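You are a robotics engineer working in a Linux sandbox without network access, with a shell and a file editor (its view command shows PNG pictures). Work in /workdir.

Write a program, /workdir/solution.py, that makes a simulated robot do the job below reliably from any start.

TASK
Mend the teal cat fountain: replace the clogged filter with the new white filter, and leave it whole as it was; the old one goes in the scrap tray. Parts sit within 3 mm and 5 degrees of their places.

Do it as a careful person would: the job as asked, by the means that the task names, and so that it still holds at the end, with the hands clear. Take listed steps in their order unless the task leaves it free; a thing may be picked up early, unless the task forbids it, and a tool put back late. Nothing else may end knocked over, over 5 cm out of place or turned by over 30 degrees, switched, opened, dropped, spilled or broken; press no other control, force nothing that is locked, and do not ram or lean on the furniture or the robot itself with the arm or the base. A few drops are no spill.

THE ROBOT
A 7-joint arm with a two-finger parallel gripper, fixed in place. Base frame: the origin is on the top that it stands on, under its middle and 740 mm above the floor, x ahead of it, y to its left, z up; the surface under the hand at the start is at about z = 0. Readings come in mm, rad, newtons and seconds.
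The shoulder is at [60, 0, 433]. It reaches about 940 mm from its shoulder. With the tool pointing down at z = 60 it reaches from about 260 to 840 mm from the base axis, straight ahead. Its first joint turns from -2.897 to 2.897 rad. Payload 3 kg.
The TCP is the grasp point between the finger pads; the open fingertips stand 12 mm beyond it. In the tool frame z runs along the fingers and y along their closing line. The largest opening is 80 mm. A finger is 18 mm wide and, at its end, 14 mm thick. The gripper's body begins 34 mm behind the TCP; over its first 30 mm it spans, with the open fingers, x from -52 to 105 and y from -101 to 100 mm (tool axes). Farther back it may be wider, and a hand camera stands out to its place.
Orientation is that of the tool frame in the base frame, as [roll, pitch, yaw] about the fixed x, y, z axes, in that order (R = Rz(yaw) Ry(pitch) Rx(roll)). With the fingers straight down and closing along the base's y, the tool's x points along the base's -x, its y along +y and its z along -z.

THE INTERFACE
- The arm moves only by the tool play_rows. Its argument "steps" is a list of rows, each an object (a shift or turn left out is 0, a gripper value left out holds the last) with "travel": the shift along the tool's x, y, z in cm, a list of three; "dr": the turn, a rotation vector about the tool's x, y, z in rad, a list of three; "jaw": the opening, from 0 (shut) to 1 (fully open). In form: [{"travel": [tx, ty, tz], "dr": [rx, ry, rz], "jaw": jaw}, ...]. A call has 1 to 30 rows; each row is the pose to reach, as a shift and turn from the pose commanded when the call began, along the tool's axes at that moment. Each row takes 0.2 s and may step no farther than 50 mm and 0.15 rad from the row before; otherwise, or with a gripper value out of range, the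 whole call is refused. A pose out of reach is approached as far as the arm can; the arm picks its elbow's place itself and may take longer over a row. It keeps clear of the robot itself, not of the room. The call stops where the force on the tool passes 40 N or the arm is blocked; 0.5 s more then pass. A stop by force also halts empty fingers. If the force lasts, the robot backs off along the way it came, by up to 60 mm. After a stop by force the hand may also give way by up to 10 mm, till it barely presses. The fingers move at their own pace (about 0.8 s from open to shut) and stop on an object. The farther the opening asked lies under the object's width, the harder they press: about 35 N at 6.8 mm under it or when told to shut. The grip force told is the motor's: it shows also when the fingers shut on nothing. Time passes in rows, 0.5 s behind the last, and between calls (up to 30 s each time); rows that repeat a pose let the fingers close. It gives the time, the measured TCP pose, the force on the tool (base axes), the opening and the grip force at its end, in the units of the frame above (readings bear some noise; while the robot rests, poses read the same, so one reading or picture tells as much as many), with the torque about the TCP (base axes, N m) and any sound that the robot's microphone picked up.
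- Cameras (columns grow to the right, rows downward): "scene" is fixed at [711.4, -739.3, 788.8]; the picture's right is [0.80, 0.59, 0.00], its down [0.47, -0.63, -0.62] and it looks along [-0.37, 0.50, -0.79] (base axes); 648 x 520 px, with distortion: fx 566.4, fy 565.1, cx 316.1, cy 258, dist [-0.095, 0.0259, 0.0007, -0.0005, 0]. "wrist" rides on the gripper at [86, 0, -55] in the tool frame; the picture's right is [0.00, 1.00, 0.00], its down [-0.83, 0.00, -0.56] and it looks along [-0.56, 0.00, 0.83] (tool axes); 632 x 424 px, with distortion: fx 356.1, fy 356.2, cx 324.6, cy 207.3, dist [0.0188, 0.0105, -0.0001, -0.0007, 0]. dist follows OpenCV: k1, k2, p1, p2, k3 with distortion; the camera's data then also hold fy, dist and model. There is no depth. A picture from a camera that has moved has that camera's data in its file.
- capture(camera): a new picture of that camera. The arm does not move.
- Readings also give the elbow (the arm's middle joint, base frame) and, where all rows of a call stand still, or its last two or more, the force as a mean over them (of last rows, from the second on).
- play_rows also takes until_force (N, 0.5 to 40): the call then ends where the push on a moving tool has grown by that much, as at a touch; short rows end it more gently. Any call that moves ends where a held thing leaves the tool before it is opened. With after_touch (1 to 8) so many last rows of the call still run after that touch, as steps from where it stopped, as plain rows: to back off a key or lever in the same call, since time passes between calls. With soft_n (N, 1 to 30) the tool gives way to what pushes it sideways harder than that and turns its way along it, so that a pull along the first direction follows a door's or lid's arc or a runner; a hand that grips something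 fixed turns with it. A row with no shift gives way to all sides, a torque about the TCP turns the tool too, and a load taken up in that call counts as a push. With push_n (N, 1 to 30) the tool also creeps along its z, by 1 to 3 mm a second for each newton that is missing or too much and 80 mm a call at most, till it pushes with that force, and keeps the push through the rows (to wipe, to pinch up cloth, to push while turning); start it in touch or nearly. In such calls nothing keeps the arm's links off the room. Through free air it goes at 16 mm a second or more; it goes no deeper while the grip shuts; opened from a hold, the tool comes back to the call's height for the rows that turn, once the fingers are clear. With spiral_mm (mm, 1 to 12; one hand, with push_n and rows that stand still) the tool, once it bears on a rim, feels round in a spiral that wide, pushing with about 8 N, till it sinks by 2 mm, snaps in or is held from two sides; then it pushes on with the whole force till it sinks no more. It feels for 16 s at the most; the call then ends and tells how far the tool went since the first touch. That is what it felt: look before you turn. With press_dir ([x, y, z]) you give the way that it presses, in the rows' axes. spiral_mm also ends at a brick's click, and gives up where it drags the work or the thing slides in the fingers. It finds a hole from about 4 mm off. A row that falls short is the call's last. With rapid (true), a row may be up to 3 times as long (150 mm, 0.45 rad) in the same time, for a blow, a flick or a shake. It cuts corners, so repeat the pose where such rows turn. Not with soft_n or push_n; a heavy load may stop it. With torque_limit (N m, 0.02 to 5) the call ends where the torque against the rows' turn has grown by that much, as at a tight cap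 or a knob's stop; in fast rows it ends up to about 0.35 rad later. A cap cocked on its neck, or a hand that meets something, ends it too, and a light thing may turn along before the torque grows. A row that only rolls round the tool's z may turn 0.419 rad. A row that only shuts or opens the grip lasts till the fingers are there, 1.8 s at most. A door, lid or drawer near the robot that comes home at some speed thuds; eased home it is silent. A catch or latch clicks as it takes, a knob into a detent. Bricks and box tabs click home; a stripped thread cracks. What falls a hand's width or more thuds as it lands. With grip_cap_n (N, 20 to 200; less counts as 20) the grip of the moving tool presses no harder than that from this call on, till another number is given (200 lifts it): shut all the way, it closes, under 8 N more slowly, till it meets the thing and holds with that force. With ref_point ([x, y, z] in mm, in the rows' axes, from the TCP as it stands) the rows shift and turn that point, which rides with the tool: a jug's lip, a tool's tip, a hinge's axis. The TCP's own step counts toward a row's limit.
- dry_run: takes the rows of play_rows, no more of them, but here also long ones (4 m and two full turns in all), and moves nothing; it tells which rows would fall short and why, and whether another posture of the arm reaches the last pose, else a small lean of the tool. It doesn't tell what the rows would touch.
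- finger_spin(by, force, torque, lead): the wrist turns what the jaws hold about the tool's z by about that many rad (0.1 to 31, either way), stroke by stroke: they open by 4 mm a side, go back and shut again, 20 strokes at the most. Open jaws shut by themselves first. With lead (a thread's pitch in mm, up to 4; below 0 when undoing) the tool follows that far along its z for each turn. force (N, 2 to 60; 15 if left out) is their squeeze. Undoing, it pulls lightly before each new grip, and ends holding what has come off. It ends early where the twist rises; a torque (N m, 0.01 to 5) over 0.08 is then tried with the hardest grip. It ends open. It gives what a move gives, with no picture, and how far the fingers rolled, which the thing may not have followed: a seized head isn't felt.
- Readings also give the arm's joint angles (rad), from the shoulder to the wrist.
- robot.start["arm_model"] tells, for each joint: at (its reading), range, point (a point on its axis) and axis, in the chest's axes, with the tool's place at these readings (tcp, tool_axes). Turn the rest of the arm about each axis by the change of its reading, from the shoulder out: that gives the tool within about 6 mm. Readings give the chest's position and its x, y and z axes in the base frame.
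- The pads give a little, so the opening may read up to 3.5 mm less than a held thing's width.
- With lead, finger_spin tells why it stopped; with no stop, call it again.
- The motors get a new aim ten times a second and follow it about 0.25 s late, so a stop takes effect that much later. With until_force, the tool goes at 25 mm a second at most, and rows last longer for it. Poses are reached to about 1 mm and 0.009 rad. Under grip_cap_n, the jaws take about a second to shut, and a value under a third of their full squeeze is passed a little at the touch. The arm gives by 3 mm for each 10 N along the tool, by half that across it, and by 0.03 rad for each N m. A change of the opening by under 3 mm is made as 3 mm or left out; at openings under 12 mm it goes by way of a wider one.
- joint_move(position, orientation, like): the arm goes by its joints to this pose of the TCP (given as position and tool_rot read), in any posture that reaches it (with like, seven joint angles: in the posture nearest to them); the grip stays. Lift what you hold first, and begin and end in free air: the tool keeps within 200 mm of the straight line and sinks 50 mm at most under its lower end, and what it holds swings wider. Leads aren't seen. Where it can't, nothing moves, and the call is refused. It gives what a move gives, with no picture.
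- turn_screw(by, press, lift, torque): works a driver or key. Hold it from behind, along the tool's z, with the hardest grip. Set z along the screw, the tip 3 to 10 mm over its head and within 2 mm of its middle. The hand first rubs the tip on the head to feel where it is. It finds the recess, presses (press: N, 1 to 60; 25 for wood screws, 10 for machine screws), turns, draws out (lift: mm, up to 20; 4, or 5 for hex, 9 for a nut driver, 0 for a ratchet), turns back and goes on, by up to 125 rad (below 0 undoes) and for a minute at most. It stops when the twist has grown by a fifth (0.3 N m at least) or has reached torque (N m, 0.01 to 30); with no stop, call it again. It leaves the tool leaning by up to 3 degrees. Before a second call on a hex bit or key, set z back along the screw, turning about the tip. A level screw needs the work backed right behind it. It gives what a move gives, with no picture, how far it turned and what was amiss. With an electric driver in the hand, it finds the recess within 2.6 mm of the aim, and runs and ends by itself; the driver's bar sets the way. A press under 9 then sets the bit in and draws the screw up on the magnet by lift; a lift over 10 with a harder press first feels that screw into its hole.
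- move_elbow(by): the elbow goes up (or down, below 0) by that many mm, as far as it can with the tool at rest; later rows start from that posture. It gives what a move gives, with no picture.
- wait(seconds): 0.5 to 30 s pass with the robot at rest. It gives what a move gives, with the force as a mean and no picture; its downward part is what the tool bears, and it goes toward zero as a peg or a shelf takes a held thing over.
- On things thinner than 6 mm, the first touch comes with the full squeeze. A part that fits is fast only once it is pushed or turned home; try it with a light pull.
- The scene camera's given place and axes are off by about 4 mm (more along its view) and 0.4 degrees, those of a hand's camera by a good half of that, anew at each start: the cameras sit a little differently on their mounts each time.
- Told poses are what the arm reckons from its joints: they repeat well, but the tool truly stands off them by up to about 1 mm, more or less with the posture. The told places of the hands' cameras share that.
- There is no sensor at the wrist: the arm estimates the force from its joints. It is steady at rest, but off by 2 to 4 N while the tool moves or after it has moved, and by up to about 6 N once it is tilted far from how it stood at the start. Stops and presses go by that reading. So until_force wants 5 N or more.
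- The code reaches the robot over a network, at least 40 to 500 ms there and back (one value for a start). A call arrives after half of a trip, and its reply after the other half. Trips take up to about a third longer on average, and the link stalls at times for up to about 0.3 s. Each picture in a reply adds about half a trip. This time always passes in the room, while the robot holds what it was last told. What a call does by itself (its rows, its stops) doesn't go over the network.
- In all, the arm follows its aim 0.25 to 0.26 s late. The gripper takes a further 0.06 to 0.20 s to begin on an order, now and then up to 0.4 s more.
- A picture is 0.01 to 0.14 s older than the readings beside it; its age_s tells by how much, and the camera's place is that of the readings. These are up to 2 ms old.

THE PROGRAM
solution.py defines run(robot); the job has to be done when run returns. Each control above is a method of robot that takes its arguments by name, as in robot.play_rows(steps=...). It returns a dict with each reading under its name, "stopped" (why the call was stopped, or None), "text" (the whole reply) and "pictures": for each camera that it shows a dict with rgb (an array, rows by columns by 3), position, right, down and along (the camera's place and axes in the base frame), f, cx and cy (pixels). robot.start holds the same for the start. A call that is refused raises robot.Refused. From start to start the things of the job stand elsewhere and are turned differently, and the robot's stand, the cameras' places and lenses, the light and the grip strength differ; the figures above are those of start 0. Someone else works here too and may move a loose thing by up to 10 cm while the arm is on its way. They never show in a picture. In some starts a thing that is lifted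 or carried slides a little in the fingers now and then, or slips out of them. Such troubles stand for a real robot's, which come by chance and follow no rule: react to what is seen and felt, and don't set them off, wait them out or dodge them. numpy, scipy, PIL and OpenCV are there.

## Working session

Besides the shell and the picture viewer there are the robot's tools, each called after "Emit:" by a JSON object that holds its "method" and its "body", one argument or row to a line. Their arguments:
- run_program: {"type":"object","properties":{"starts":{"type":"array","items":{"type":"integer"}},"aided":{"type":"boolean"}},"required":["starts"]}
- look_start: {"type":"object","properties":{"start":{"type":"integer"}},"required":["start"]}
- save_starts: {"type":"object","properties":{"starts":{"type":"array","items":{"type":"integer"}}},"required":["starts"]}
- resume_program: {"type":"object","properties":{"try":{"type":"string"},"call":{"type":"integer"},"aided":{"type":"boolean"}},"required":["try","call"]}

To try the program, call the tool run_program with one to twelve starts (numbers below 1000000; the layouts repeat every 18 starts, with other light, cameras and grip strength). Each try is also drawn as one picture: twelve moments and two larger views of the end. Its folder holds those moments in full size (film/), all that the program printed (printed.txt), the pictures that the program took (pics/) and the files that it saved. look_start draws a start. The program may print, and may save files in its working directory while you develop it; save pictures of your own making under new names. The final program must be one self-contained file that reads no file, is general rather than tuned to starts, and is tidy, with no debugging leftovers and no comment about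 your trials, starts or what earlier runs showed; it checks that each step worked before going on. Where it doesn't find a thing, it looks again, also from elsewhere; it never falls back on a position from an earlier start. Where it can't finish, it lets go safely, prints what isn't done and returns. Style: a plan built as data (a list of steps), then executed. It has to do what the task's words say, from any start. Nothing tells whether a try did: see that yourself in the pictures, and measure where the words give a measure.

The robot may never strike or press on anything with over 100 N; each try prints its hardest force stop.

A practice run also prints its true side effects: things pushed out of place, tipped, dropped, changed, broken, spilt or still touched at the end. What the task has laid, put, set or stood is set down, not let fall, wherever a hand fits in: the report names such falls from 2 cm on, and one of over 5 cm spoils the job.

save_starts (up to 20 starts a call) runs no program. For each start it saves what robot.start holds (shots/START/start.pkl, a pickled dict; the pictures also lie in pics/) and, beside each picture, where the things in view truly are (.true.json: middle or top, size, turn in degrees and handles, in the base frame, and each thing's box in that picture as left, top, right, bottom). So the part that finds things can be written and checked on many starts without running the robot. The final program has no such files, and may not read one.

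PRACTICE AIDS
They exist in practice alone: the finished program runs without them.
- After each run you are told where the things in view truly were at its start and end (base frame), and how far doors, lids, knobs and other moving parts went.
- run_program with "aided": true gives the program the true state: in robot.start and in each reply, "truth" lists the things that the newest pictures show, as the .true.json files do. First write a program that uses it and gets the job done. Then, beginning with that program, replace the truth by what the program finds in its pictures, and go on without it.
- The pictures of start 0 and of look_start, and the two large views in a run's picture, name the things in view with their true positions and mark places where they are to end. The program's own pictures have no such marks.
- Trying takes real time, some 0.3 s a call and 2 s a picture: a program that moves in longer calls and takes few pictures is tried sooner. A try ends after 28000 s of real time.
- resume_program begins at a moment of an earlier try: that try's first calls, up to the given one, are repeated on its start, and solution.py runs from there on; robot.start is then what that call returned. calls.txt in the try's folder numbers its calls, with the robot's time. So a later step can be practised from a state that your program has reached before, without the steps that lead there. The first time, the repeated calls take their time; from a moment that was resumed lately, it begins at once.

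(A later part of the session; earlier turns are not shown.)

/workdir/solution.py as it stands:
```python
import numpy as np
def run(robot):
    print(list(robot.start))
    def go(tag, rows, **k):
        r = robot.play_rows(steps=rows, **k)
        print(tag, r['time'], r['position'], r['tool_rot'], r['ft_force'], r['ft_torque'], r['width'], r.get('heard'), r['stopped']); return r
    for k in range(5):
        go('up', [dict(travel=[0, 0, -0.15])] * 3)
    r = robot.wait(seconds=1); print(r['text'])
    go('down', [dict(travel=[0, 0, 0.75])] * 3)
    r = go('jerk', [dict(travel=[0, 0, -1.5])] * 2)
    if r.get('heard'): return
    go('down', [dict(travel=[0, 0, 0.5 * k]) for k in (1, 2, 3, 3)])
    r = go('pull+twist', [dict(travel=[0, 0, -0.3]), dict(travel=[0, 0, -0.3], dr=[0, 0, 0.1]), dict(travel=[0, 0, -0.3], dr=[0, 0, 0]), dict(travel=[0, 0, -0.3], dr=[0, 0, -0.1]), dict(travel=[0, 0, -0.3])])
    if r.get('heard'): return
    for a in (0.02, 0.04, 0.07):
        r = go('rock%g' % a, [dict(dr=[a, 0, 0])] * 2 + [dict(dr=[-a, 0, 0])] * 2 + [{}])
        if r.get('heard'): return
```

```bash
cd /workdir; ls; cat build.sh; wc -l src/*.py dev/*.py; cat src/a_head.py
```

```text
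build.sh
dev
pics
runs
shots
solution.py
src
start0
#!/bin/sh
cd /workdir; cat src/*.py > solution.py; [ "$1" = final ] || cat dev/wrap.py ${2:+dev/$2} >> solution.py; python -c "compile(open('solution.py').read(),'s','exec')"; wc -l solution.py
  186 src/a_head.py
  284 src/b_vision.py
  177 src/c_arm.py
   78 src/d_bench.py
  409 src/e_job.py
   64 dev/ba.py
   23 dev/common.py
   45 dev/ds8.py
   19 dev/e1.py
   31 dev/e2.py
   10 dev/e3.py
   25 dev/e4.py
   51 dev/e5.py
   66 dev/lib0.py
   20 dev/m1.py
   27 dev/m2.py
   19 dev/mont.py
    8 dev/prof.py
   18 dev/t1.py
   32 dev/t2.py
   30 dev/t3.py
   14 dev/t4.py
    5 dev/t5.py
   21 dev/v0.py
  155 dev/vis.py
   38 dev/wrap.py
 1855 total
"""Replaces the clogged filter of the cat fountain.

The fountain is a loose stack on the basin's post: filter, pump cover, riser pipe, dish, spout.
The upper parts are set aside on free table, the filters are changed and the stack is built up again.
All parts are round, so each is found by fitting its profile to the edges in a picture.
Lengths are in mm, angles in rad, forces in N; places are in the base frame.
"""
from collections import namedtuple
from functools import cached_property, partial
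from itertools import product

import cv2
import numpy as np
from scipy.optimize import least_squares
from scipy.spatial.transform import Rotation

# profile: (radius, height) corners; seat: height of its foot in the whole fountain; rests_on: the part
# below it; grip: height of the TCP over its foot; width: the opening that holds it; tint: its colour class.
Kind = namedtuple("Kind", "profile seat rests_on grip width tint")
RING = [(14.1, 0), (22, 0), (23.5, 1.4), (23.5, 30.4), (22.2, 31.8), (14.1, 31.8)]
KINDS = {
    "basin": Kind([(0, 0), (84.3, 0), (93.6, 62.6), (89.4, 62.6), (79.9, 11.6), (75, 6.5), (32.4, 6.5),
                   (32.4, 9.6), (30, 9.6), (30, 6.5), (12.8, 6.5), (12.8, 37.3), (11.8, 38.7), (4.8, 38.7),
                   (4.8, 59.6), (3.7, 61.8), (0, 61.8)], 0, None, None, None, "teal"),
    "clogged filter": Kind(RING, 7, "basin", 29, 45.7, "brown"),
    "white filter": Kind(RING, 7, "basin", 28, 45.7, "pale"),
    "pump cover": Kind([(24.6, 0), (28.6, 0), (28.6, 36.8), (26.6, 38.9), (5.9, 38.9), (5.9, 36), (24.6, 36)],
                       7, "basin", 29, 56, "pale"),
    "riser pipe": Kind([(6, 0), (18.1, 0), (18.1, 2.3), (11.4, 2.9), (12.1, 27.5), (7.1, 27.5), (7.1, 60.2),
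                        (5.9, 61.5), (3.7, 61.5), (3.7, 22), (6, 22)], 46.9, "basin", 42, 13.3, "pale"),
    "dish": Kind([(7.4, 0), (58, 0), (66.1, 12.4), (64.4, 12.4), (57, 1), (17, 1), (17, 18.3), (16, 19.5),
                  (7.4, 19.5)], 74.8, "riser pipe", 16, 32.9, "pale"),
    "spout": Kind([(7.5, 0), (16, 0), (16, 15.3), (13, 20.4), (2.7, 23.5), (2.7, 12), (7.5, 12)],
                  96.9, "riser pipe", 14, 31, "yellow"),
}
SNAPS = ("pump cover", "riser pipe", "spout")
TRAY_SIZE, TRAY_RIM, TRAY_FLOOR = (120, 100), 22, 4
LEAFLET_HALF, LEAFLET_LEAN, LEAFLET_TOP = 210, 153, 265
PLATE_LOW, PLATE_HIGH = (-220, -160, 0), (135, 225, 100)
UP = np.array([0.0, 0.0, 1.0])


class Trouble(Exception):
    """A step did not work out and may be tried again."""


# ---------------------------------------------------------------- geometry

def unit(v):
    return v / np.maximum(np.linalg.norm(v, axis=-1, keepdims=True), 1e-9)


def spin(rotvec):
    return Rotation.from_rotvec(rotvec).as_matrix()


def wrap(angle):
    return (angle + np.pi) % (2 * np.pi) - np.pi


def bearing(point):
    return np.arctan2(point[1], point[0])


def at_height(point, z):
    return np.array([point[0], point[1], z], float)


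def ring(radius, z, count):
    turn = 2 * np.pi * np.arange(count) / count
    return np.stack([radius * np.cos(turn), radius * np.sin(turn), np.full(count, float(z))], 1)


def disc(radius, step):
    """Level offsets on a square grid, out to the radius."""
    line = step * np.arange(-int(radius / step), int(radius / step) + 1)
    points = np.stack([*np.meshgrid(line, line), np.zeros((len(line),) * 2)], -1).reshape(-1, 3)
    return points[np.linalg.norm(points, axis=1) <= radius]


def peaks(points, scores, apart, count):
    """Indices of the best scores whose points lie well apart."""
    scores, best = scores.astype(float), []
    while len(best) < count and len(scores) and scores.max() > 0:
        best.append(int(scores.argmax()))
        scores[np.linalg.norm(points - points[best[-1]], axis=1) < apart] = 0
    return best


class Body:
    """A round part, placed by the middle of its foot and the direction of its axis."""

    def __init__(self, name, foot, axis=UP):
        self.name, self.kind = name, KINDS[name]
        self.profile = np.array(self.kind.profile, float)
        self.radius, self.height = self.profile.max(0)
        self.foot, self.axis = np.array(foot, float), unit(np.array(axis, float))

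    @property
    def middle(self):
        return self.point(self.height / 2)

    @property
    def tilt(self):
        return np.arccos(np.clip(self.axis[2], -1, 1))

    @cached_property
    def frame(self):
        side = np.eye(3)[np.argmin(np.abs(self.axis))]
        first = unit(side - self.axis * (side @ self.axis))
        return np.stack([first, np.cross(self.axis, first), self.axis], 1)

    @cached_property
    def cloud(self):
        """Points all over its surface."""
        rings = []
        for here, there in zip(self.profile, np.roll(self.profile, -1, 0)):
            for r, z in np.linspace(here, there, 1 + int(np.linalg.norm(there - here) / 10), endpoint=False):
                rings.append(ring(r, z, max(8, int(r * 0.7))))
        return self.foot + np.concatenate(rings) @ self.frame.T

    def point(self, height):
        return self.foot + height * self.axis

    def moved(self, shift=np.zeros(3), turn=np.eye(3), pivot=np.zeros(3)):
        return Body(self.name, pivot + turn @ (self.foot - pivot) + shift, turn @ self.axis)

    def hides(self, points, eye):
        """Which of the points this body hides from the eye."""
        p, d = (points - self.foot) @ self.frame, (eye - points) @ self.frame
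        (r0, z0), (r1, z1) = self.profile.T[:, :, None], np.roll(self.profile, -1, 0).T[:, :, None]
        flat = z1 == z0
        slope = (r1 - r0) / np.where(flat, 1, z1 - z0)
        rp, rd = r0 + slope * (p[:, 2] - z0), slope * d[:, 2]
        a = d[:, 0] ** 2 + d[:, 1] ** 2 - rd ** 2
        b = p[:, 0] * d[:, 0] + p[:, 1] * d[:, 1] - rp * rd
        c = p[:, 0] ** 2 + p[:, 1] ** 2 - rp ** 2
        with np.errstate(all="ignore"):
            t = (z0 - p[:, 2]) / d[:, 2]
            r = np.hypot(p[:, 0] + t * d[:, 0], p[:, 1] + t * d[:, 1])
            hit = flat & (t > 0) & (t < 1) & ((r - r0) * (r - r1) <= 0)
            root = np.sqrt(b * b - a * c)
            for t in ((-b - root) / a, (-b + root) / a):
                z = p[:, 2] + t * d[:, 2]
                hit |= ~flat & (t > 0) & (t < 1) & ((z - z0) * (z - z1) <= 0)
        return hit.any(0)

    def edges(self, view, others=(), spacing=4.0):
        """Unhidden points of its creases and outlines, with their normals in the picture."""
        eye = (view.origin - self.foot) @ self.frame
        step = spacing * np.linalg.norm(eye) / view.focal[0]
        ahead = np.roll(self.profile, -1, 0)
        along = unit(ahead - self.profile)
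        out = np.stack([along[:, 1], -along[:, 0]], 1)
        corner = unit(out + np.roll(out, 1, 0))
        rows = []
        for i, (r, z) in enumerate(self.profile):
            if r > 0:
                count = int(np.clip(2 * np.pi * r / step, 6, 160))
                turn = bearing(eye) + 2 * np.pi * (np.arange(count) + 0.5) / count
                rows.append(np.broadcast_arrays(turn, r, z, *corner[i], 1.0, 0.0, 0.0))
            count = int(np.linalg.norm(ahead[i] - self.profile[i]) / step)
            if out[i, 0] > 0.05 and count:
                cosine = (r - out[i, 1] * (eye[2] - z) / out[i, 0]) / max(np.hypot(*eye[:2]), 1e-6)
                side = np.linspace(self.profile[i], ahead[i], 2 * count + 1)[1::2].T
                for sign in (-1, 1) if abs(cosine) < 1 else ():
                    turn = bearing(eye) + sign * np.arccos(cosine)
                    rows.append(np.broadcast_arrays(turn, *side, *out[i], 0.0, *along[i]))
        turn, r, z, out_r, out_z, around, run_r, run_z = np.concatenate(rows, 1)[:, :, None]
        radial = np.hstack([np.cos(turn), np.sin(turn), 0 * turn]) @ self.frame.T
        points = self.foot + radial * r + self.axis * z
        lifted = points + 0.15 * (radial * out_r + self.axis * out_z)
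        tangent = np.cross(self.axis, radial) * around + radial * run_r + self.axis * run_z
        keep = np.arange(len(points))
        for body in (self, *others):
            keep = keep[~body.hides(lifted[keep], view.origin)]
        return points[keep], view.normals(points[keep], tangent[keep])


def leaflet_points(place, along, up):
    """Points of the leaflet's leaning sheet; place is (x, y, yaw) of the middle of its lower edge."""
    along, up = np.broadcast_arrays(along, up)
    local = np.stack([along * LEAFLET_HALF, up * LEAFLET_LEAN, np.maximum(up, 0) * LEAFLET_TOP], -1)
    return local.reshape(-1, 3) @ spin(UP * place[2]).T + at_height(place, 0)
```

```bash
cd /workdir; cat src/b_vision.py
```

```text
# ---------------------------------------------------------------- vision

class View:
    """One picture with its camera model, its colour classes and its edge strengths."""

    BINS = 12

    def __init__(self, picture, mount=np.zeros(6)):
        self.rgb = np.ascontiguousarray(picture["rgb"], np.uint8)
        self.size = np.array(self.rgb.shape[1::-1])
        self.focal = np.array([picture["f"], picture.get("fy", picture["f"])], float)
        self.centre = np.array([picture["cx"], picture["cy"]], float)
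        self.dist = np.array(picture.get("dist", np.zeros(5)), float)
        self.told_origin = np.array(picture["position"], float)
        axes = np.array([picture["right"], picture["down"], picture["along"]], float).T
        self.told_axes = Rotation.from_matrix(axes).as_matrix()
        self.remount(mount)
        tone = cv2.GaussianBlur(np.sqrt(self.rgb.astype(np.float32) + 8), (0, 0), 0.7)
        self.gx, self.gy = cv2.Sobel(tone, -1, 1, 0) / 8, cv2.Sobel(tone, -1, 0, 1) / 8
        self.grain = max(0.03, float(np.median(np.linalg.norm(self.gx, axis=2))))
        self.covered = np.zeros(self.rgb.shape[:2], np.uint8)

    def remount(self, mount):
        """Corrects the told camera pose by a shift and a turn, both in the camera's axes."""
        self.origin = self.told_origin + self.told_axes @ mount[:3]
        self.axes = self.told_axes @ spin(mount[3:])

    def project(self, points):
        q = (points - self.origin) @ self.axes
        depth = np.maximum(q[..., 2], 1.0)
        x, y = np.clip(q[..., 0] / depth, -1.3, 1.3), np.clip(q[..., 1] / depth, -1.3, 1.3)
        k1, k2, p1, p2, k3 = self.dist
        r2 = x * x + y * y
        k = 1 + r2 * (k1 + r2 * (k2 + r2 * k3))
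        bent = np.stack([x * k + 2 * p1 * x * y + p2 * (r2 + 2 * x * x),
                         y * k + p1 * (r2 + 2 * y * y) + 2 * p2 * x * y], -1)
        return bent * self.focal + self.centre

    def normals(self, points, tangents):
        run = unit(self.project(points + 0.1 * tangents) - self.project(points))
        return np.stack([run[:, 1], -run[:, 0]], 1)

    def pixel_size(self, point):
        return np.linalg.norm(point - self.origin) / self.focal[0]

    def cover(self, points):
        """Leaves the convex hull of these points out of all searches."""
        cv2.fillConvexPoly(self.covered, cv2.convexHull(np.rint(self.project(points)).astype(np.int32)), 1)

    def pick(self, image, uv):
        px = np.clip(np.rint(uv), 0, self.size - 1).astype(np.int32)
        return image[px[..., 1], px[..., 0]]

    def shows(self, uv):
        return np.all((uv >= 3) & (uv <= self.size - 4), axis=-1) & (self.pick(self.covered, uv) == 0)

    def tinted(self, tint, points):
        """Which of the points are in view and of that colour class."""
        uv = self.project(points)
        return self.shows(uv) & self.pick(self.tints[tint], uv)

    @cached_property
    def tints(self):
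        colour = cv2.GaussianBlur(self.rgb.astype(np.float32), (0, 0), 1.0) + 4
        light = colour.sum(2)
        r, g, b = np.moveaxis(colour, 2, 0) / light
        tints = {"table": (b - g > 0.025) & (r - g > -0.12 * (b - g)) & (r - b < 0.03) & (light > 45),
                 "teal": (g - r > 0.04) & (b - r > 0.04),
                 "red": (r - g > 0.24) & (r - b > 0.24) & (np.abs(g - b) < 0.35 * (r - g)),
                 "yellow": (g - b > 0.15) & (r - g > -0.01),
                 "brown": (g - b > 0.03) & (r - b > 0.03)}
        tints["pale"] = np.ptp([r, g, b], axis=0) < 0.09
        tints["paper"] = ~tints["table"] & (light > 200)
        return tints

    def strength(self, gx, gy, nx, ny):
        """The gradient across an edge of this normal, and how clear that edge is from 0 to 1."""
        across = np.sqrt(np.einsum("...c,...c", *[gx * nx + gy * ny] * 2))
        along = np.sqrt(np.einsum("...c,...c", *[gy * nx - gx * ny] * 2))
        clear = np.maximum(across - 1.5 * along - self.grain, 0)
        return across, clear / (clear + 2.5 * self.grain)

    @cached_property
    def edge_maps(self):
        """Edge clearness for each direction, widened by a pixel, less that of mere clutter."""
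        maps = []
        for angle in np.pi * np.arange(self.BINS, dtype=np.float32) / self.BINS:
            wide = cv2.dilate(self.strength(self.gx, self.gy, np.cos(angle), np.sin(angle))[1], np.ones((3, 3)))
            maps.append(wide - 0.6 * cv2.blur(wide, (15, 15)))
        return np.array(maps)

    def scan(self, points, normals, shifts):
        """How well the edge points meet the picture's edges under each shift."""
        uv = self.project(points + shifts[:, None])
        shown = self.shows(uv)
        px = np.clip(np.rint(uv), 0, self.size - 1).astype(np.int32)
        bins = np.rint(np.arctan2(normals[:, 1], normals[:, 0]) * self.BINS / np.pi).astype(int) % self.BINS
        found = self.edge_maps[bins, px[..., 1], px[..., 0]] * shown
        return found.sum(1) / np.maximum(shown.sum(1), max(12, 0.5 * len(points)))

    def match(self, uv, normals, sigma):
        """For each point, the offset to the picture's edge near it, the trust in it and its clearness."""
        reach = np.ceil(2.5 * sigma + 1)
        offsets = np.arange(-reach, reach + 0.1, 0.5)
        probes = (uv[:, None] + offsets[:, None] * normals[:, None]).astype(np.float32)
        gx, gy = (cv2.remap(g, probes, None, cv2.INTER_LINEAR) for g in (self.gx, self.gy))
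        across, clear = self.strength(gx, gy, *normals.T[:, :, None, None])
        left, mid, right = across[:, :-2], across[:, 1:-1], across[:, 2:]
        peak = (mid > left) & (mid >= right) & self.shows(uv)[:, None]
        where = offsets[1:-1] + 0.25 * peak * (left - right) / np.where(peak, left - 2 * mid + right, -1)
        weight = peak * clear[:, 1:-1] * np.exp(-0.5 * (where / sigma) ** 2)
        total = weight.sum(1)
        offset = (weight * where).sum(1) / np.maximum(total, 1e-9)
        return offset, total / (total + 0.25) / (1 + (offset / sigma) ** 2), weight.max(1)

    def slopes(self, points, normals):
        """Pixels across the edge for each mm that a point moves along the base's axes."""
        uv = self.project(points)
        return np.stack([((self.project(points + 0.01 * e) - uv) * normals).sum(1) / 0.01 for e in np.eye(3)], 1)


Fit = namedtuple("Fit", "bodies score")


def outline(view, bodies, others=(), spacing=4.0):
    """The edge points and normals of a group of bodies."""
    found = [b.edges(view, [o for o in (*bodies, *others) if o is not b], spacing) for b in bodies]
    return tuple(np.concatenate(column) for column in zip(*found))


def agreement(view, bodies, others=()):
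    """From 0 to 1, how clearly the picture shows these bodies just there."""
    points, normals = outline(view, bodies, others)
    uv = view.project(points)
    shown = view.shows(uv).sum()
    if shown < 12:
        return 0.0
    return float(view.match(uv, normals, 1.0)[2].sum() / max(shown, 0.4 * len(points)))


def refine(view, bodies, others, spread, frame=np.eye(3)):
    """Moves a group onto the picture's edges; spread is the expected shift and turn along the frame's axes."""
    stiffness, done = 1 / np.array(spread, float) ** 2, np.zeros(6)
    for sigma in (2.0, 1.4, 1.0, 0.8):
        points, normals = outline(view, bodies, others)
        if len(points) < 12:
            break
        for _ in range(2):
            pivot = bodies[0].middle
            offset, trust, _ = view.match(view.project(points), normals, sigma)
            slope = view.slopes(points, normals)
            jac = np.hstack([slope @ frame, np.cross(points - pivot, slope) @ frame])
            step = np.linalg.solve(jac.T @ (jac * trust[:, None]) + np.diag(stiffness),
                                   jac.T @ (trust * offset) - stiffness * done)
            done += step
            shift, turn = frame @ step[:3], spin(frame @ step[3:])
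            points = pivot + (points - pivot) @ turn.T + shift
            bodies = [b.moved(shift, turn, pivot) for b in bodies]
    return Fit(bodies, agreement(view, bodies, others))


STANDING = (5, 5, 0.3, 1e-4, 1e-4, 1e-4)


def colouring(view, body):
    """From 0 to 1, how much of the body has its own colour."""
    uv = view.project(0.85 * body.cloud + 0.15 * body.middle)
    shown = view.shows(uv)
    return float(view.pick(view.tints[body.kind.tint], uv)[shown].sum() / max(shown.sum(), 1))


def search(view, bodies, others, radius, count=3, spread=STANDING):
    """The best fits of a group within the radius of where it is thought to be, best first."""
    first = bodies[0]
    pixel = view.pixel_size(first.middle)
    tile = max(12.0, 0.07 * pixel * view.focal[0])
    shifts, scores = [], []
    for centre in disc(radius + 0.7 * tile, 2 * tile):
        there = [b.moved(centre) for b in bodies]
        probes = there[0].cloud[::9]
        if not view.tinted(first.kind.tint, probes + disc(1.5 * tile, tile / 2)[:, None]).any():
            continue
        near = disc(1.45 * tile, 2.2 * view.pixel_size(there[0].middle))
        near = near[(np.abs(near).max(1) <= tile + pixel) & (np.linalg.norm(near + centre, axis=1) <= radius)]
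        points, normals = outline(view, there, others, max(3.0, first.radius / pixel / 7))
        if len(near) and len(points):
            shifts.append(near + centre)
            scores.append(view.scan(points, normals, near))
    if not shifts:
        return []
    shifts, scores = np.concatenate(shifts), np.concatenate(scores)
    fits = [refine(view, [b.moved(shifts[i]) for b in bodies], others, spread)
            for i in peaks(shifts, scores, max(4 * pixel, radius / 15), count)]
    return sorted(fits, key=lambda fit: -fit.score)


def calibrate(views, bodies):
    """The hand camera's error of mounting, from pictures of one standing group with the hand turned."""
    stiffness = 1 / np.array([3, 3, 3, 0.005, 0.005, 0.005, 10, 10]) ** 2
    known = np.zeros(8)
    for sigma in (4, 3, 3, 2, 2, 1.5, 1, 1, 0.8, 0.8):
        lhs, rhs = np.diag(stiffness), -stiffness * known
        group = [b.moved(at_height(known[6:], 0)) for b in bodies]
        for view in views:
            view.remount(known[:6])
            points, normals = outline(view, group)
            offset, trust, _ = view.match(view.project(points), normals, sigma)
            slope = view.slopes(points, normals)
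            jac = np.hstack([-slope @ view.told_axes, -np.cross(points - view.origin, slope) @ view.axes,
                             slope[:, :2]])
            lhs, rhs = lhs + jac.T @ (jac * trust[:, None]), rhs + jac.T @ (trust * offset)
        known += np.linalg.solve(lhs, rhs)
    for view in views:
        view.remount(known[:6])
    return known[:6], [b.moved(at_height(known[6:], 0)) for b in bodies]


class Plan:
    """A grid on a level plane, for pictures laid out as seen from above."""

    def __init__(self, centre, half, cell, z=0.0):
        line = np.arange(-half, half + cell / 2, cell)
        x, y = np.meshgrid(centre[0] + line, centre[1] + line)
        self.cell, self.points = cell, np.stack([x, y, np.full_like(x, z)], -1)

    def of(self, tint, views):
        return np.any([view.tinted(tint, self.points) for view in views], axis=0)


def best_place(plan, image, template):
    """Where on the plan the image answers best to the template, and how well."""
    score = cv2.filter2D(image.astype(np.float32), -1, template.astype(np.float32), borderType=cv2.BORDER_CONSTANT)
    spot = np.unravel_index(score.argmax(), score.shape)
    return plan.points[spot][:2], score[spot]


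def find_tray(view, near, half):
    """The tray's (x, y, yaw), as a red patch of its size, or None."""
    levels = [Plan(near, half, 3.0, z) for z in (TRAY_FLOOR, TRAY_RIM)]
    red = np.array([plan.of("red", [view]) for plan in levels])
    shown = np.array([view.shows(view.project(plan.points)) for plan in levels])
    sides = 1.0 * red.all(0) - (shown & ~red).any(0)
    patch = Plan((0, 0), 93, 3.0).points
    best, most = None, 1.1
    for yaw in np.radians(np.arange(0, 180, 4)):
        beyond = (np.abs(patch @ spin(UP * yaw)[:, :2]) - np.array(TRAY_SIZE) / 2).max(-1)
        inside, outside = beyond < 0, (beyond >= 0) & (beyond < 12)
        spot, score = best_place(levels[0], sides, inside / inside.sum() - outside / outside.sum())
        if score > most:
            best, most = np.array([*spot, yaw]), score
    return best


def find_leaflet(views):
    """The leaflet's (x, y, yaw), as a sheet that rises from the table along an edge of its width, or None."""
    plan = Plan((0, 0), 1100, 8.0)
    table = plan.of("table", views)
    sides = table.astype(np.float32) - (plan.of("paper", views) & ~table)
    patch = Plan((0, 0), 272, plan.cell).points
    places, scores = [], []
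    for yaw in np.radians(np.arange(0, 360, 3)):
        along, behind = np.moveaxis(patch @ spin(UP * yaw)[:, :2], -1, 0)
        along, back, front = np.abs(along), np.abs(behind - 16) < 12, np.abs(behind + 16) < 12
        zones = ((front & (along < 260), 0.35), (back & (along < 200), -0.35), (back & (np.abs(along - 245) < 22), 0.3))
        spot, score = best_place(plan, sides, sum(share * zone / zone.sum() for zone, share in zones))
        places.append([*spot, yaw])
        scores.append(score)
    places, best, most = np.array(places), None, 0.12
    line = np.linspace(0.03, 0.97, 24)
    along = np.concatenate([2 * line - 1, 2 * line - 1, 0 * line - 1, 0 * line + 1])
    up = np.concatenate([0 * line, 0 * line + 1, line, line])
    level = np.arange(len(up)) < 2 * len(line)
    shifts = disc(36, 3)
    for i in peaks(places * [1, 1, 300], np.array(scores), 100, 5):
        for turn in np.radians(np.arange(-3, 3.1, 1)):
            place = places[i] + [0, 0, turn]
            points = leaflet_points(place, along, up)
            tangents = unit(leaflet_points(place, along + 0.01 * level, up + 0.01 * ~level) - points)
            score = scores[i] * np.max([v.scan(points, v.normals(points, tangents), shifts) for v in views], axis=0)
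            if score.max() > most:
                best, most = place + shifts[score.argmax()], score.max()
    return best
```

```bash
cd /workdir; cat src/c_arm.py src/d_bench.py
```

```text
# ---------------------------------------------------------------- arm

Pose = namedtuple("Pose", "position axes")
FULL_OPEN = 80.0


def pointing(yaw, lean=0.0):
    """Tool axes with the fingers down and the camera looking along yaw, the fingers leaned that way."""
    c, s = np.cos(yaw), np.sin(yaw)
    return np.array([[-c, -s, 0], [-s, c, 0], [0, 0, -1]]) @ spin([0, -lean, 0])


def heading(axes):
    return np.arctan2(-axes[0, 1], axes[1, 1])


def rotvec(matrix):
    return Rotation.from_matrix(matrix).as_rotvec()


def shifted(pose, by):
    return Pose(pose.position + by, pose.axes)


def backed(pose, by):
    return shifted(pose, -by * pose.axes[:, 2])


def between(start, end, share):
    return Pose(start.position + share * (end.position - start.position),
                spin(share * rotvec(end.axes @ start.axes.T)) @ start.axes)


def eased(length, turn):
    """Shares of a move, one for each row, slow at both ends; the last is repeated."""
    count = int(np.ceil(1.5 * max(length / 42, turn / 0.135, 0.1)))
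    shares = np.append(np.arange(1, count + 1) / count, 1)
    return shares ** 2 * (3 - 2 * shares)


def span(start, end):
    return np.linalg.norm(end.position - start.position), np.linalg.norm(rotvec(end.axes @ start.axes.T))


def line(start, end):
    return [between(start, end, share) for share in eased(*span(start, end))]


def finger_boxes(opening):
    """Boxes round the fingers, as lowest and highest corners in the tool frame."""
    half = opening / 2
    boxes = np.array([[[-9.5, half - 0.5, -9], [9.5, half + 18, 9.5]], [[-11, half + 6, -22], [11, half + 30, -7]],
                      [[-11, half + 11, -40], [11, half + 44, -20]]])
    return np.concatenate([boxes, np.sort(boxes * [1, -1, 1], axis=1)])


HAND_BOXES = np.array([[[-52, -101, -150], [105, 101, -34]], [[-130, -130, -320], [130, 130, -150]]], float)


def corners(box, pose):
    return pose.position + np.array(list(product(*box.T))) @ pose.axes.T


def gap(poses, boxes, points):
    """The least distance between the points and boxes that ride with the tool through the poses."""
    least = np.inf
    for pose in poses:
        local = ((points - pose.position) @ pose.axes).astype(np.float32)[:, None]
        outside = np.maximum(np.maximum(boxes[:, 0] - local, local - boxes[:, 1]), 0)
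        least = min(least, np.einsum("pbc,pbc->pb", outside, outside).min(initial=np.inf))
    return np.sqrt(least)


class Arm:
    """Moves the tool, and keeps count of the commanded pose that the rows start from."""

    FLANGE, WRIST_OFFSET, NEAREST, FARTHEST = 207, 88, 205, 708
    ROLLS = (-3.4, 1.85)

    def __init__(self, robot):
        self.robot, self.reading = robot, robot.start
        chest = np.array(self.reading["chest axes"]).T
        self.shoulder = self.reading["chest position"] + chest @ self.reading["arm_model"]["point"][1]
        self.aim, self.heard = self.pose, ""

    def play(self, rows, **options):
        self.reading = self.robot.play_rows(steps=rows, **options)
        self.heard += str(self.reading.get("heard", ""))

    @property
    def pose(self):
        return Pose(np.array(self.reading["position"], float),
                    Rotation.from_euler("xyz", self.reading["tool_rot"]).as_matrix())

    @property
    def width(self):
        return self.reading["width"]

    def polar(self, point):
        offset = point[:2] - self.shoulder[:2]
        return np.linalg.norm(offset), bearing(offset)

    def roll(self, pose):
        """The last joint's angle at this pose, with the arm in an upright plane."""
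        middle = np.mean(self.ROLLS)
        return middle + wrap(self.polar(pose.position)[1] - heading(pose.axes) - middle)

    def stretch(self, pose):
        """The distance from the shoulder to the wrist at this pose."""
        along = pose.axes[:, 2]
        flange = pose.position - self.FLANGE * along - self.shoulder
        out = at_height(flange, 0)
        return np.linalg.norm(flange - self.WRIST_OFFSET * unit(out - along * (out @ along)))

    def reaches(self, pose):
        return self.NEAREST < self.stretch(pose) < self.FARTHEST and self.ROLLS[0] < self.roll(pose) < self.ROLLS[1]

    def arc(self, start, end):
        """A level move round the shoulder that keeps the last joint within its range."""
        (r0, b0), (r1, b1) = self.polar(start.position), self.polar(end.position)
        twist = b1 - b0 - self.roll(end) + self.roll(start)
        rest = rotvec(end.axes @ (spin(UP * twist) @ start.axes).T)
        poses = []
        for share in eased(np.hypot(r1 - r0, max(r0, r1) * (b1 - b0)), abs(twist) + np.linalg.norm(rest)):
            r, b = r0 + share * (r1 - r0), b0 + share * (b1 - b0)
            position = at_height(self.shoulder + r * np.array([np.cos(b), np.sin(b), 0]), start.position[2])
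            poses.append(Pose(position, spin(share * rest) @ spin(UP * share * twist) @ start.axes))
        return poses

    def route(self, goal, height):
        """Up to the height, round to above the goal and down to it."""
        first, last = (Pose(at_height(pose.position, height), pose.axes) for pose in (self.aim, goal))
        up = line(self.aim, first) if height > self.aim.position[2] + 1 else []
        down = line(last, goal) if height > goal.position[2] + 1 else []
        return up + self.arc(first, last) + down

    def follow(self, poses, opening=None, **options):
        """Plays the poses as rows and tells whether the last was reached."""
        for first in range(0, len(poses), 22):
            batch, start = poses[first:first + 22], self.aim
            rows = [{"travel": ((pose.position - start.position) @ start.axes / 10).tolist(),
                     "dr": rotvec(start.axes.T @ pose.axes).tolist()} for pose in batch]
            if opening is not None:
                rows[0]["jaw"] = float(np.clip(opening / FULL_OPEN, 0, 1))
            self.play(rows, **options)
            stop, (missed, turned) = self.reading["stopped"] or "", span(batch[-1], self.pose)
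            if "row's line" in stop and "until_force" in options:
                way = unit(batch[-1].position - [start, *batch][-2].position)
                self.aim = shifted(batch[-1], way * ((self.pose.position - batch[-1].position) @ way))
                return False
            if stop or missed > 4 or turned > 0.04:
                self.aim = self.pose
                return False
            self.aim = between(batch[-1], self.pose, 0.2)
        return True

    def feel(self, start, goal, opening=None, force=6.0):
        """Goes slowly to the start and on toward the goal, till it touches something."""
        poses = []
        for here, there in ((self.aim, start), (start, goal)):
            length, turn = span(here, there)
            count = int(np.ceil(max(length / 4.8, turn / 0.03, 0.1)))
            poses += [between(here, there, (k + 1) / count) for k in range(count)]
        self.follow(poses, opening, until_force=force)

    def press(self, force, **options):
        """Pushes along the fingers with this force."""
        self.play([{}] * 6, push_n=force, **options)
        self.aim = self.pose

    def grip(self, opening):
        self.follow([self.aim] * 2, opening)

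    def look(self, camera, mount=np.zeros(6)):
        return View(self.robot.capture(camera=camera)["pictures"][camera], mount)


# ---------------------------------------------------------------- what stands where

class Bench:
    """What has been seen of the table and the things on it."""

    def __init__(self, shoulder):
        self.fountain, self.loose = [], {}
        self.tray = self.leaflet = None
        self.plan = Plan(shoulder, 900, 6.0)
        self.bare = np.zeros(self.plan.points.shape[:2], bool)

    @property
    def bodies(self):
        return [*self.fountain, *self.loose.values()]

    @property
    def top(self):
        """The height of the fountain as it stands now."""
        return max(body.point(body.height)[2] for body in self.fountain)

    def body(self, name):
        return next((body for body in self.bodies if body.name == name), None)

    def mounted(self, name):
        return any(body.name == name for body in self.fountain)

    def remove(self, name):
        self.fountain = [body for body in self.fountain if body.name != name]
        self.loose.pop(name, None)

    def seat(self, name):
        """The part as it would sit in the fountain."""
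        return Body(name, at_height(self.body(KINDS[name].rests_on).foot, KINDS[name].seat))

    def in_tray(self, point):
        offset = (point - at_height(self.tray, 0)) @ spin(UP * self.tray[2])
        return bool(np.all(np.abs(offset[:2]) < np.array(TRAY_SIZE) / 2))

    def take_in(self, view):
        """Leaves the leaflet out of the view, and notes the bare table in it."""
        if self.leaflet is not None:
            view.cover(leaflet_points(self.leaflet, np.array([[-1], [1]]), np.array([0, 1])))
        self.bare |= self.plan.of("table", [view])
        return view

    def clouds(self, without=None):
        """Points on each of the things that the hand has to keep clear of."""
        clouds = [body.cloud for body in self.bodies if body.name != without]
        clouds.append(frame_points(PLATE_LOW, PLATE_HIGH))
        if self.tray is not None:
            half = np.array([*TRAY_SIZE, 0]) / 2
            rim = frame_points(-half, half + UP * TRAY_RIM)
            clouds.append(rim @ spin(UP * self.tray[2]).T + at_height(self.tray, 0))
        if self.leaflet is not None:
            clouds.append(leaflet_points(self.leaflet, np.linspace(-1, 1, 29)[:, None], np.linspace(0, 1, 21)))
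            wall = leaflet_points(self.leaflet, np.linspace(-1.3, 1.3, 21), 1.35)
            clouds.append(np.concatenate([wall * [1, 1, 0] + UP * z for z in range(0, 600, 30)]))
        return clouds

    def room(self):
        """For each cell of the plan, how far the bare table reaches around it."""
        bare = cv2.morphologyEx(self.bare.astype(np.uint8), cv2.MORPH_CLOSE, np.ones((3, 3), np.uint8))
        for cloud in self.clouds():
            cells = np.rint((cloud[:, :2] - self.plan.points[0, 0, :2]) / self.plan.cell).astype(np.int32)
            cv2.fillConvexPoly(bare, cv2.convexHull(cells), 0)
        return self.plan.cell * cv2.distanceTransform(bare, cv2.DIST_L2, 5)

    def block(self, point, radius):
        self.bare &= np.linalg.norm(self.plan.points - at_height(point, 0), axis=2) > radius


def frame_points(low, high):
    """Points round the upper edge of a box."""
    turn = np.array([[low[0], low[1]], [high[0], low[1]], [high[0], high[1]], [low[0], high[1]]])
    edge = np.linspace(turn, np.roll(turn, 1, 0), 20).reshape(-1, 2)
    return np.column_stack([edge, np.full(len(edge), high[2])])
```

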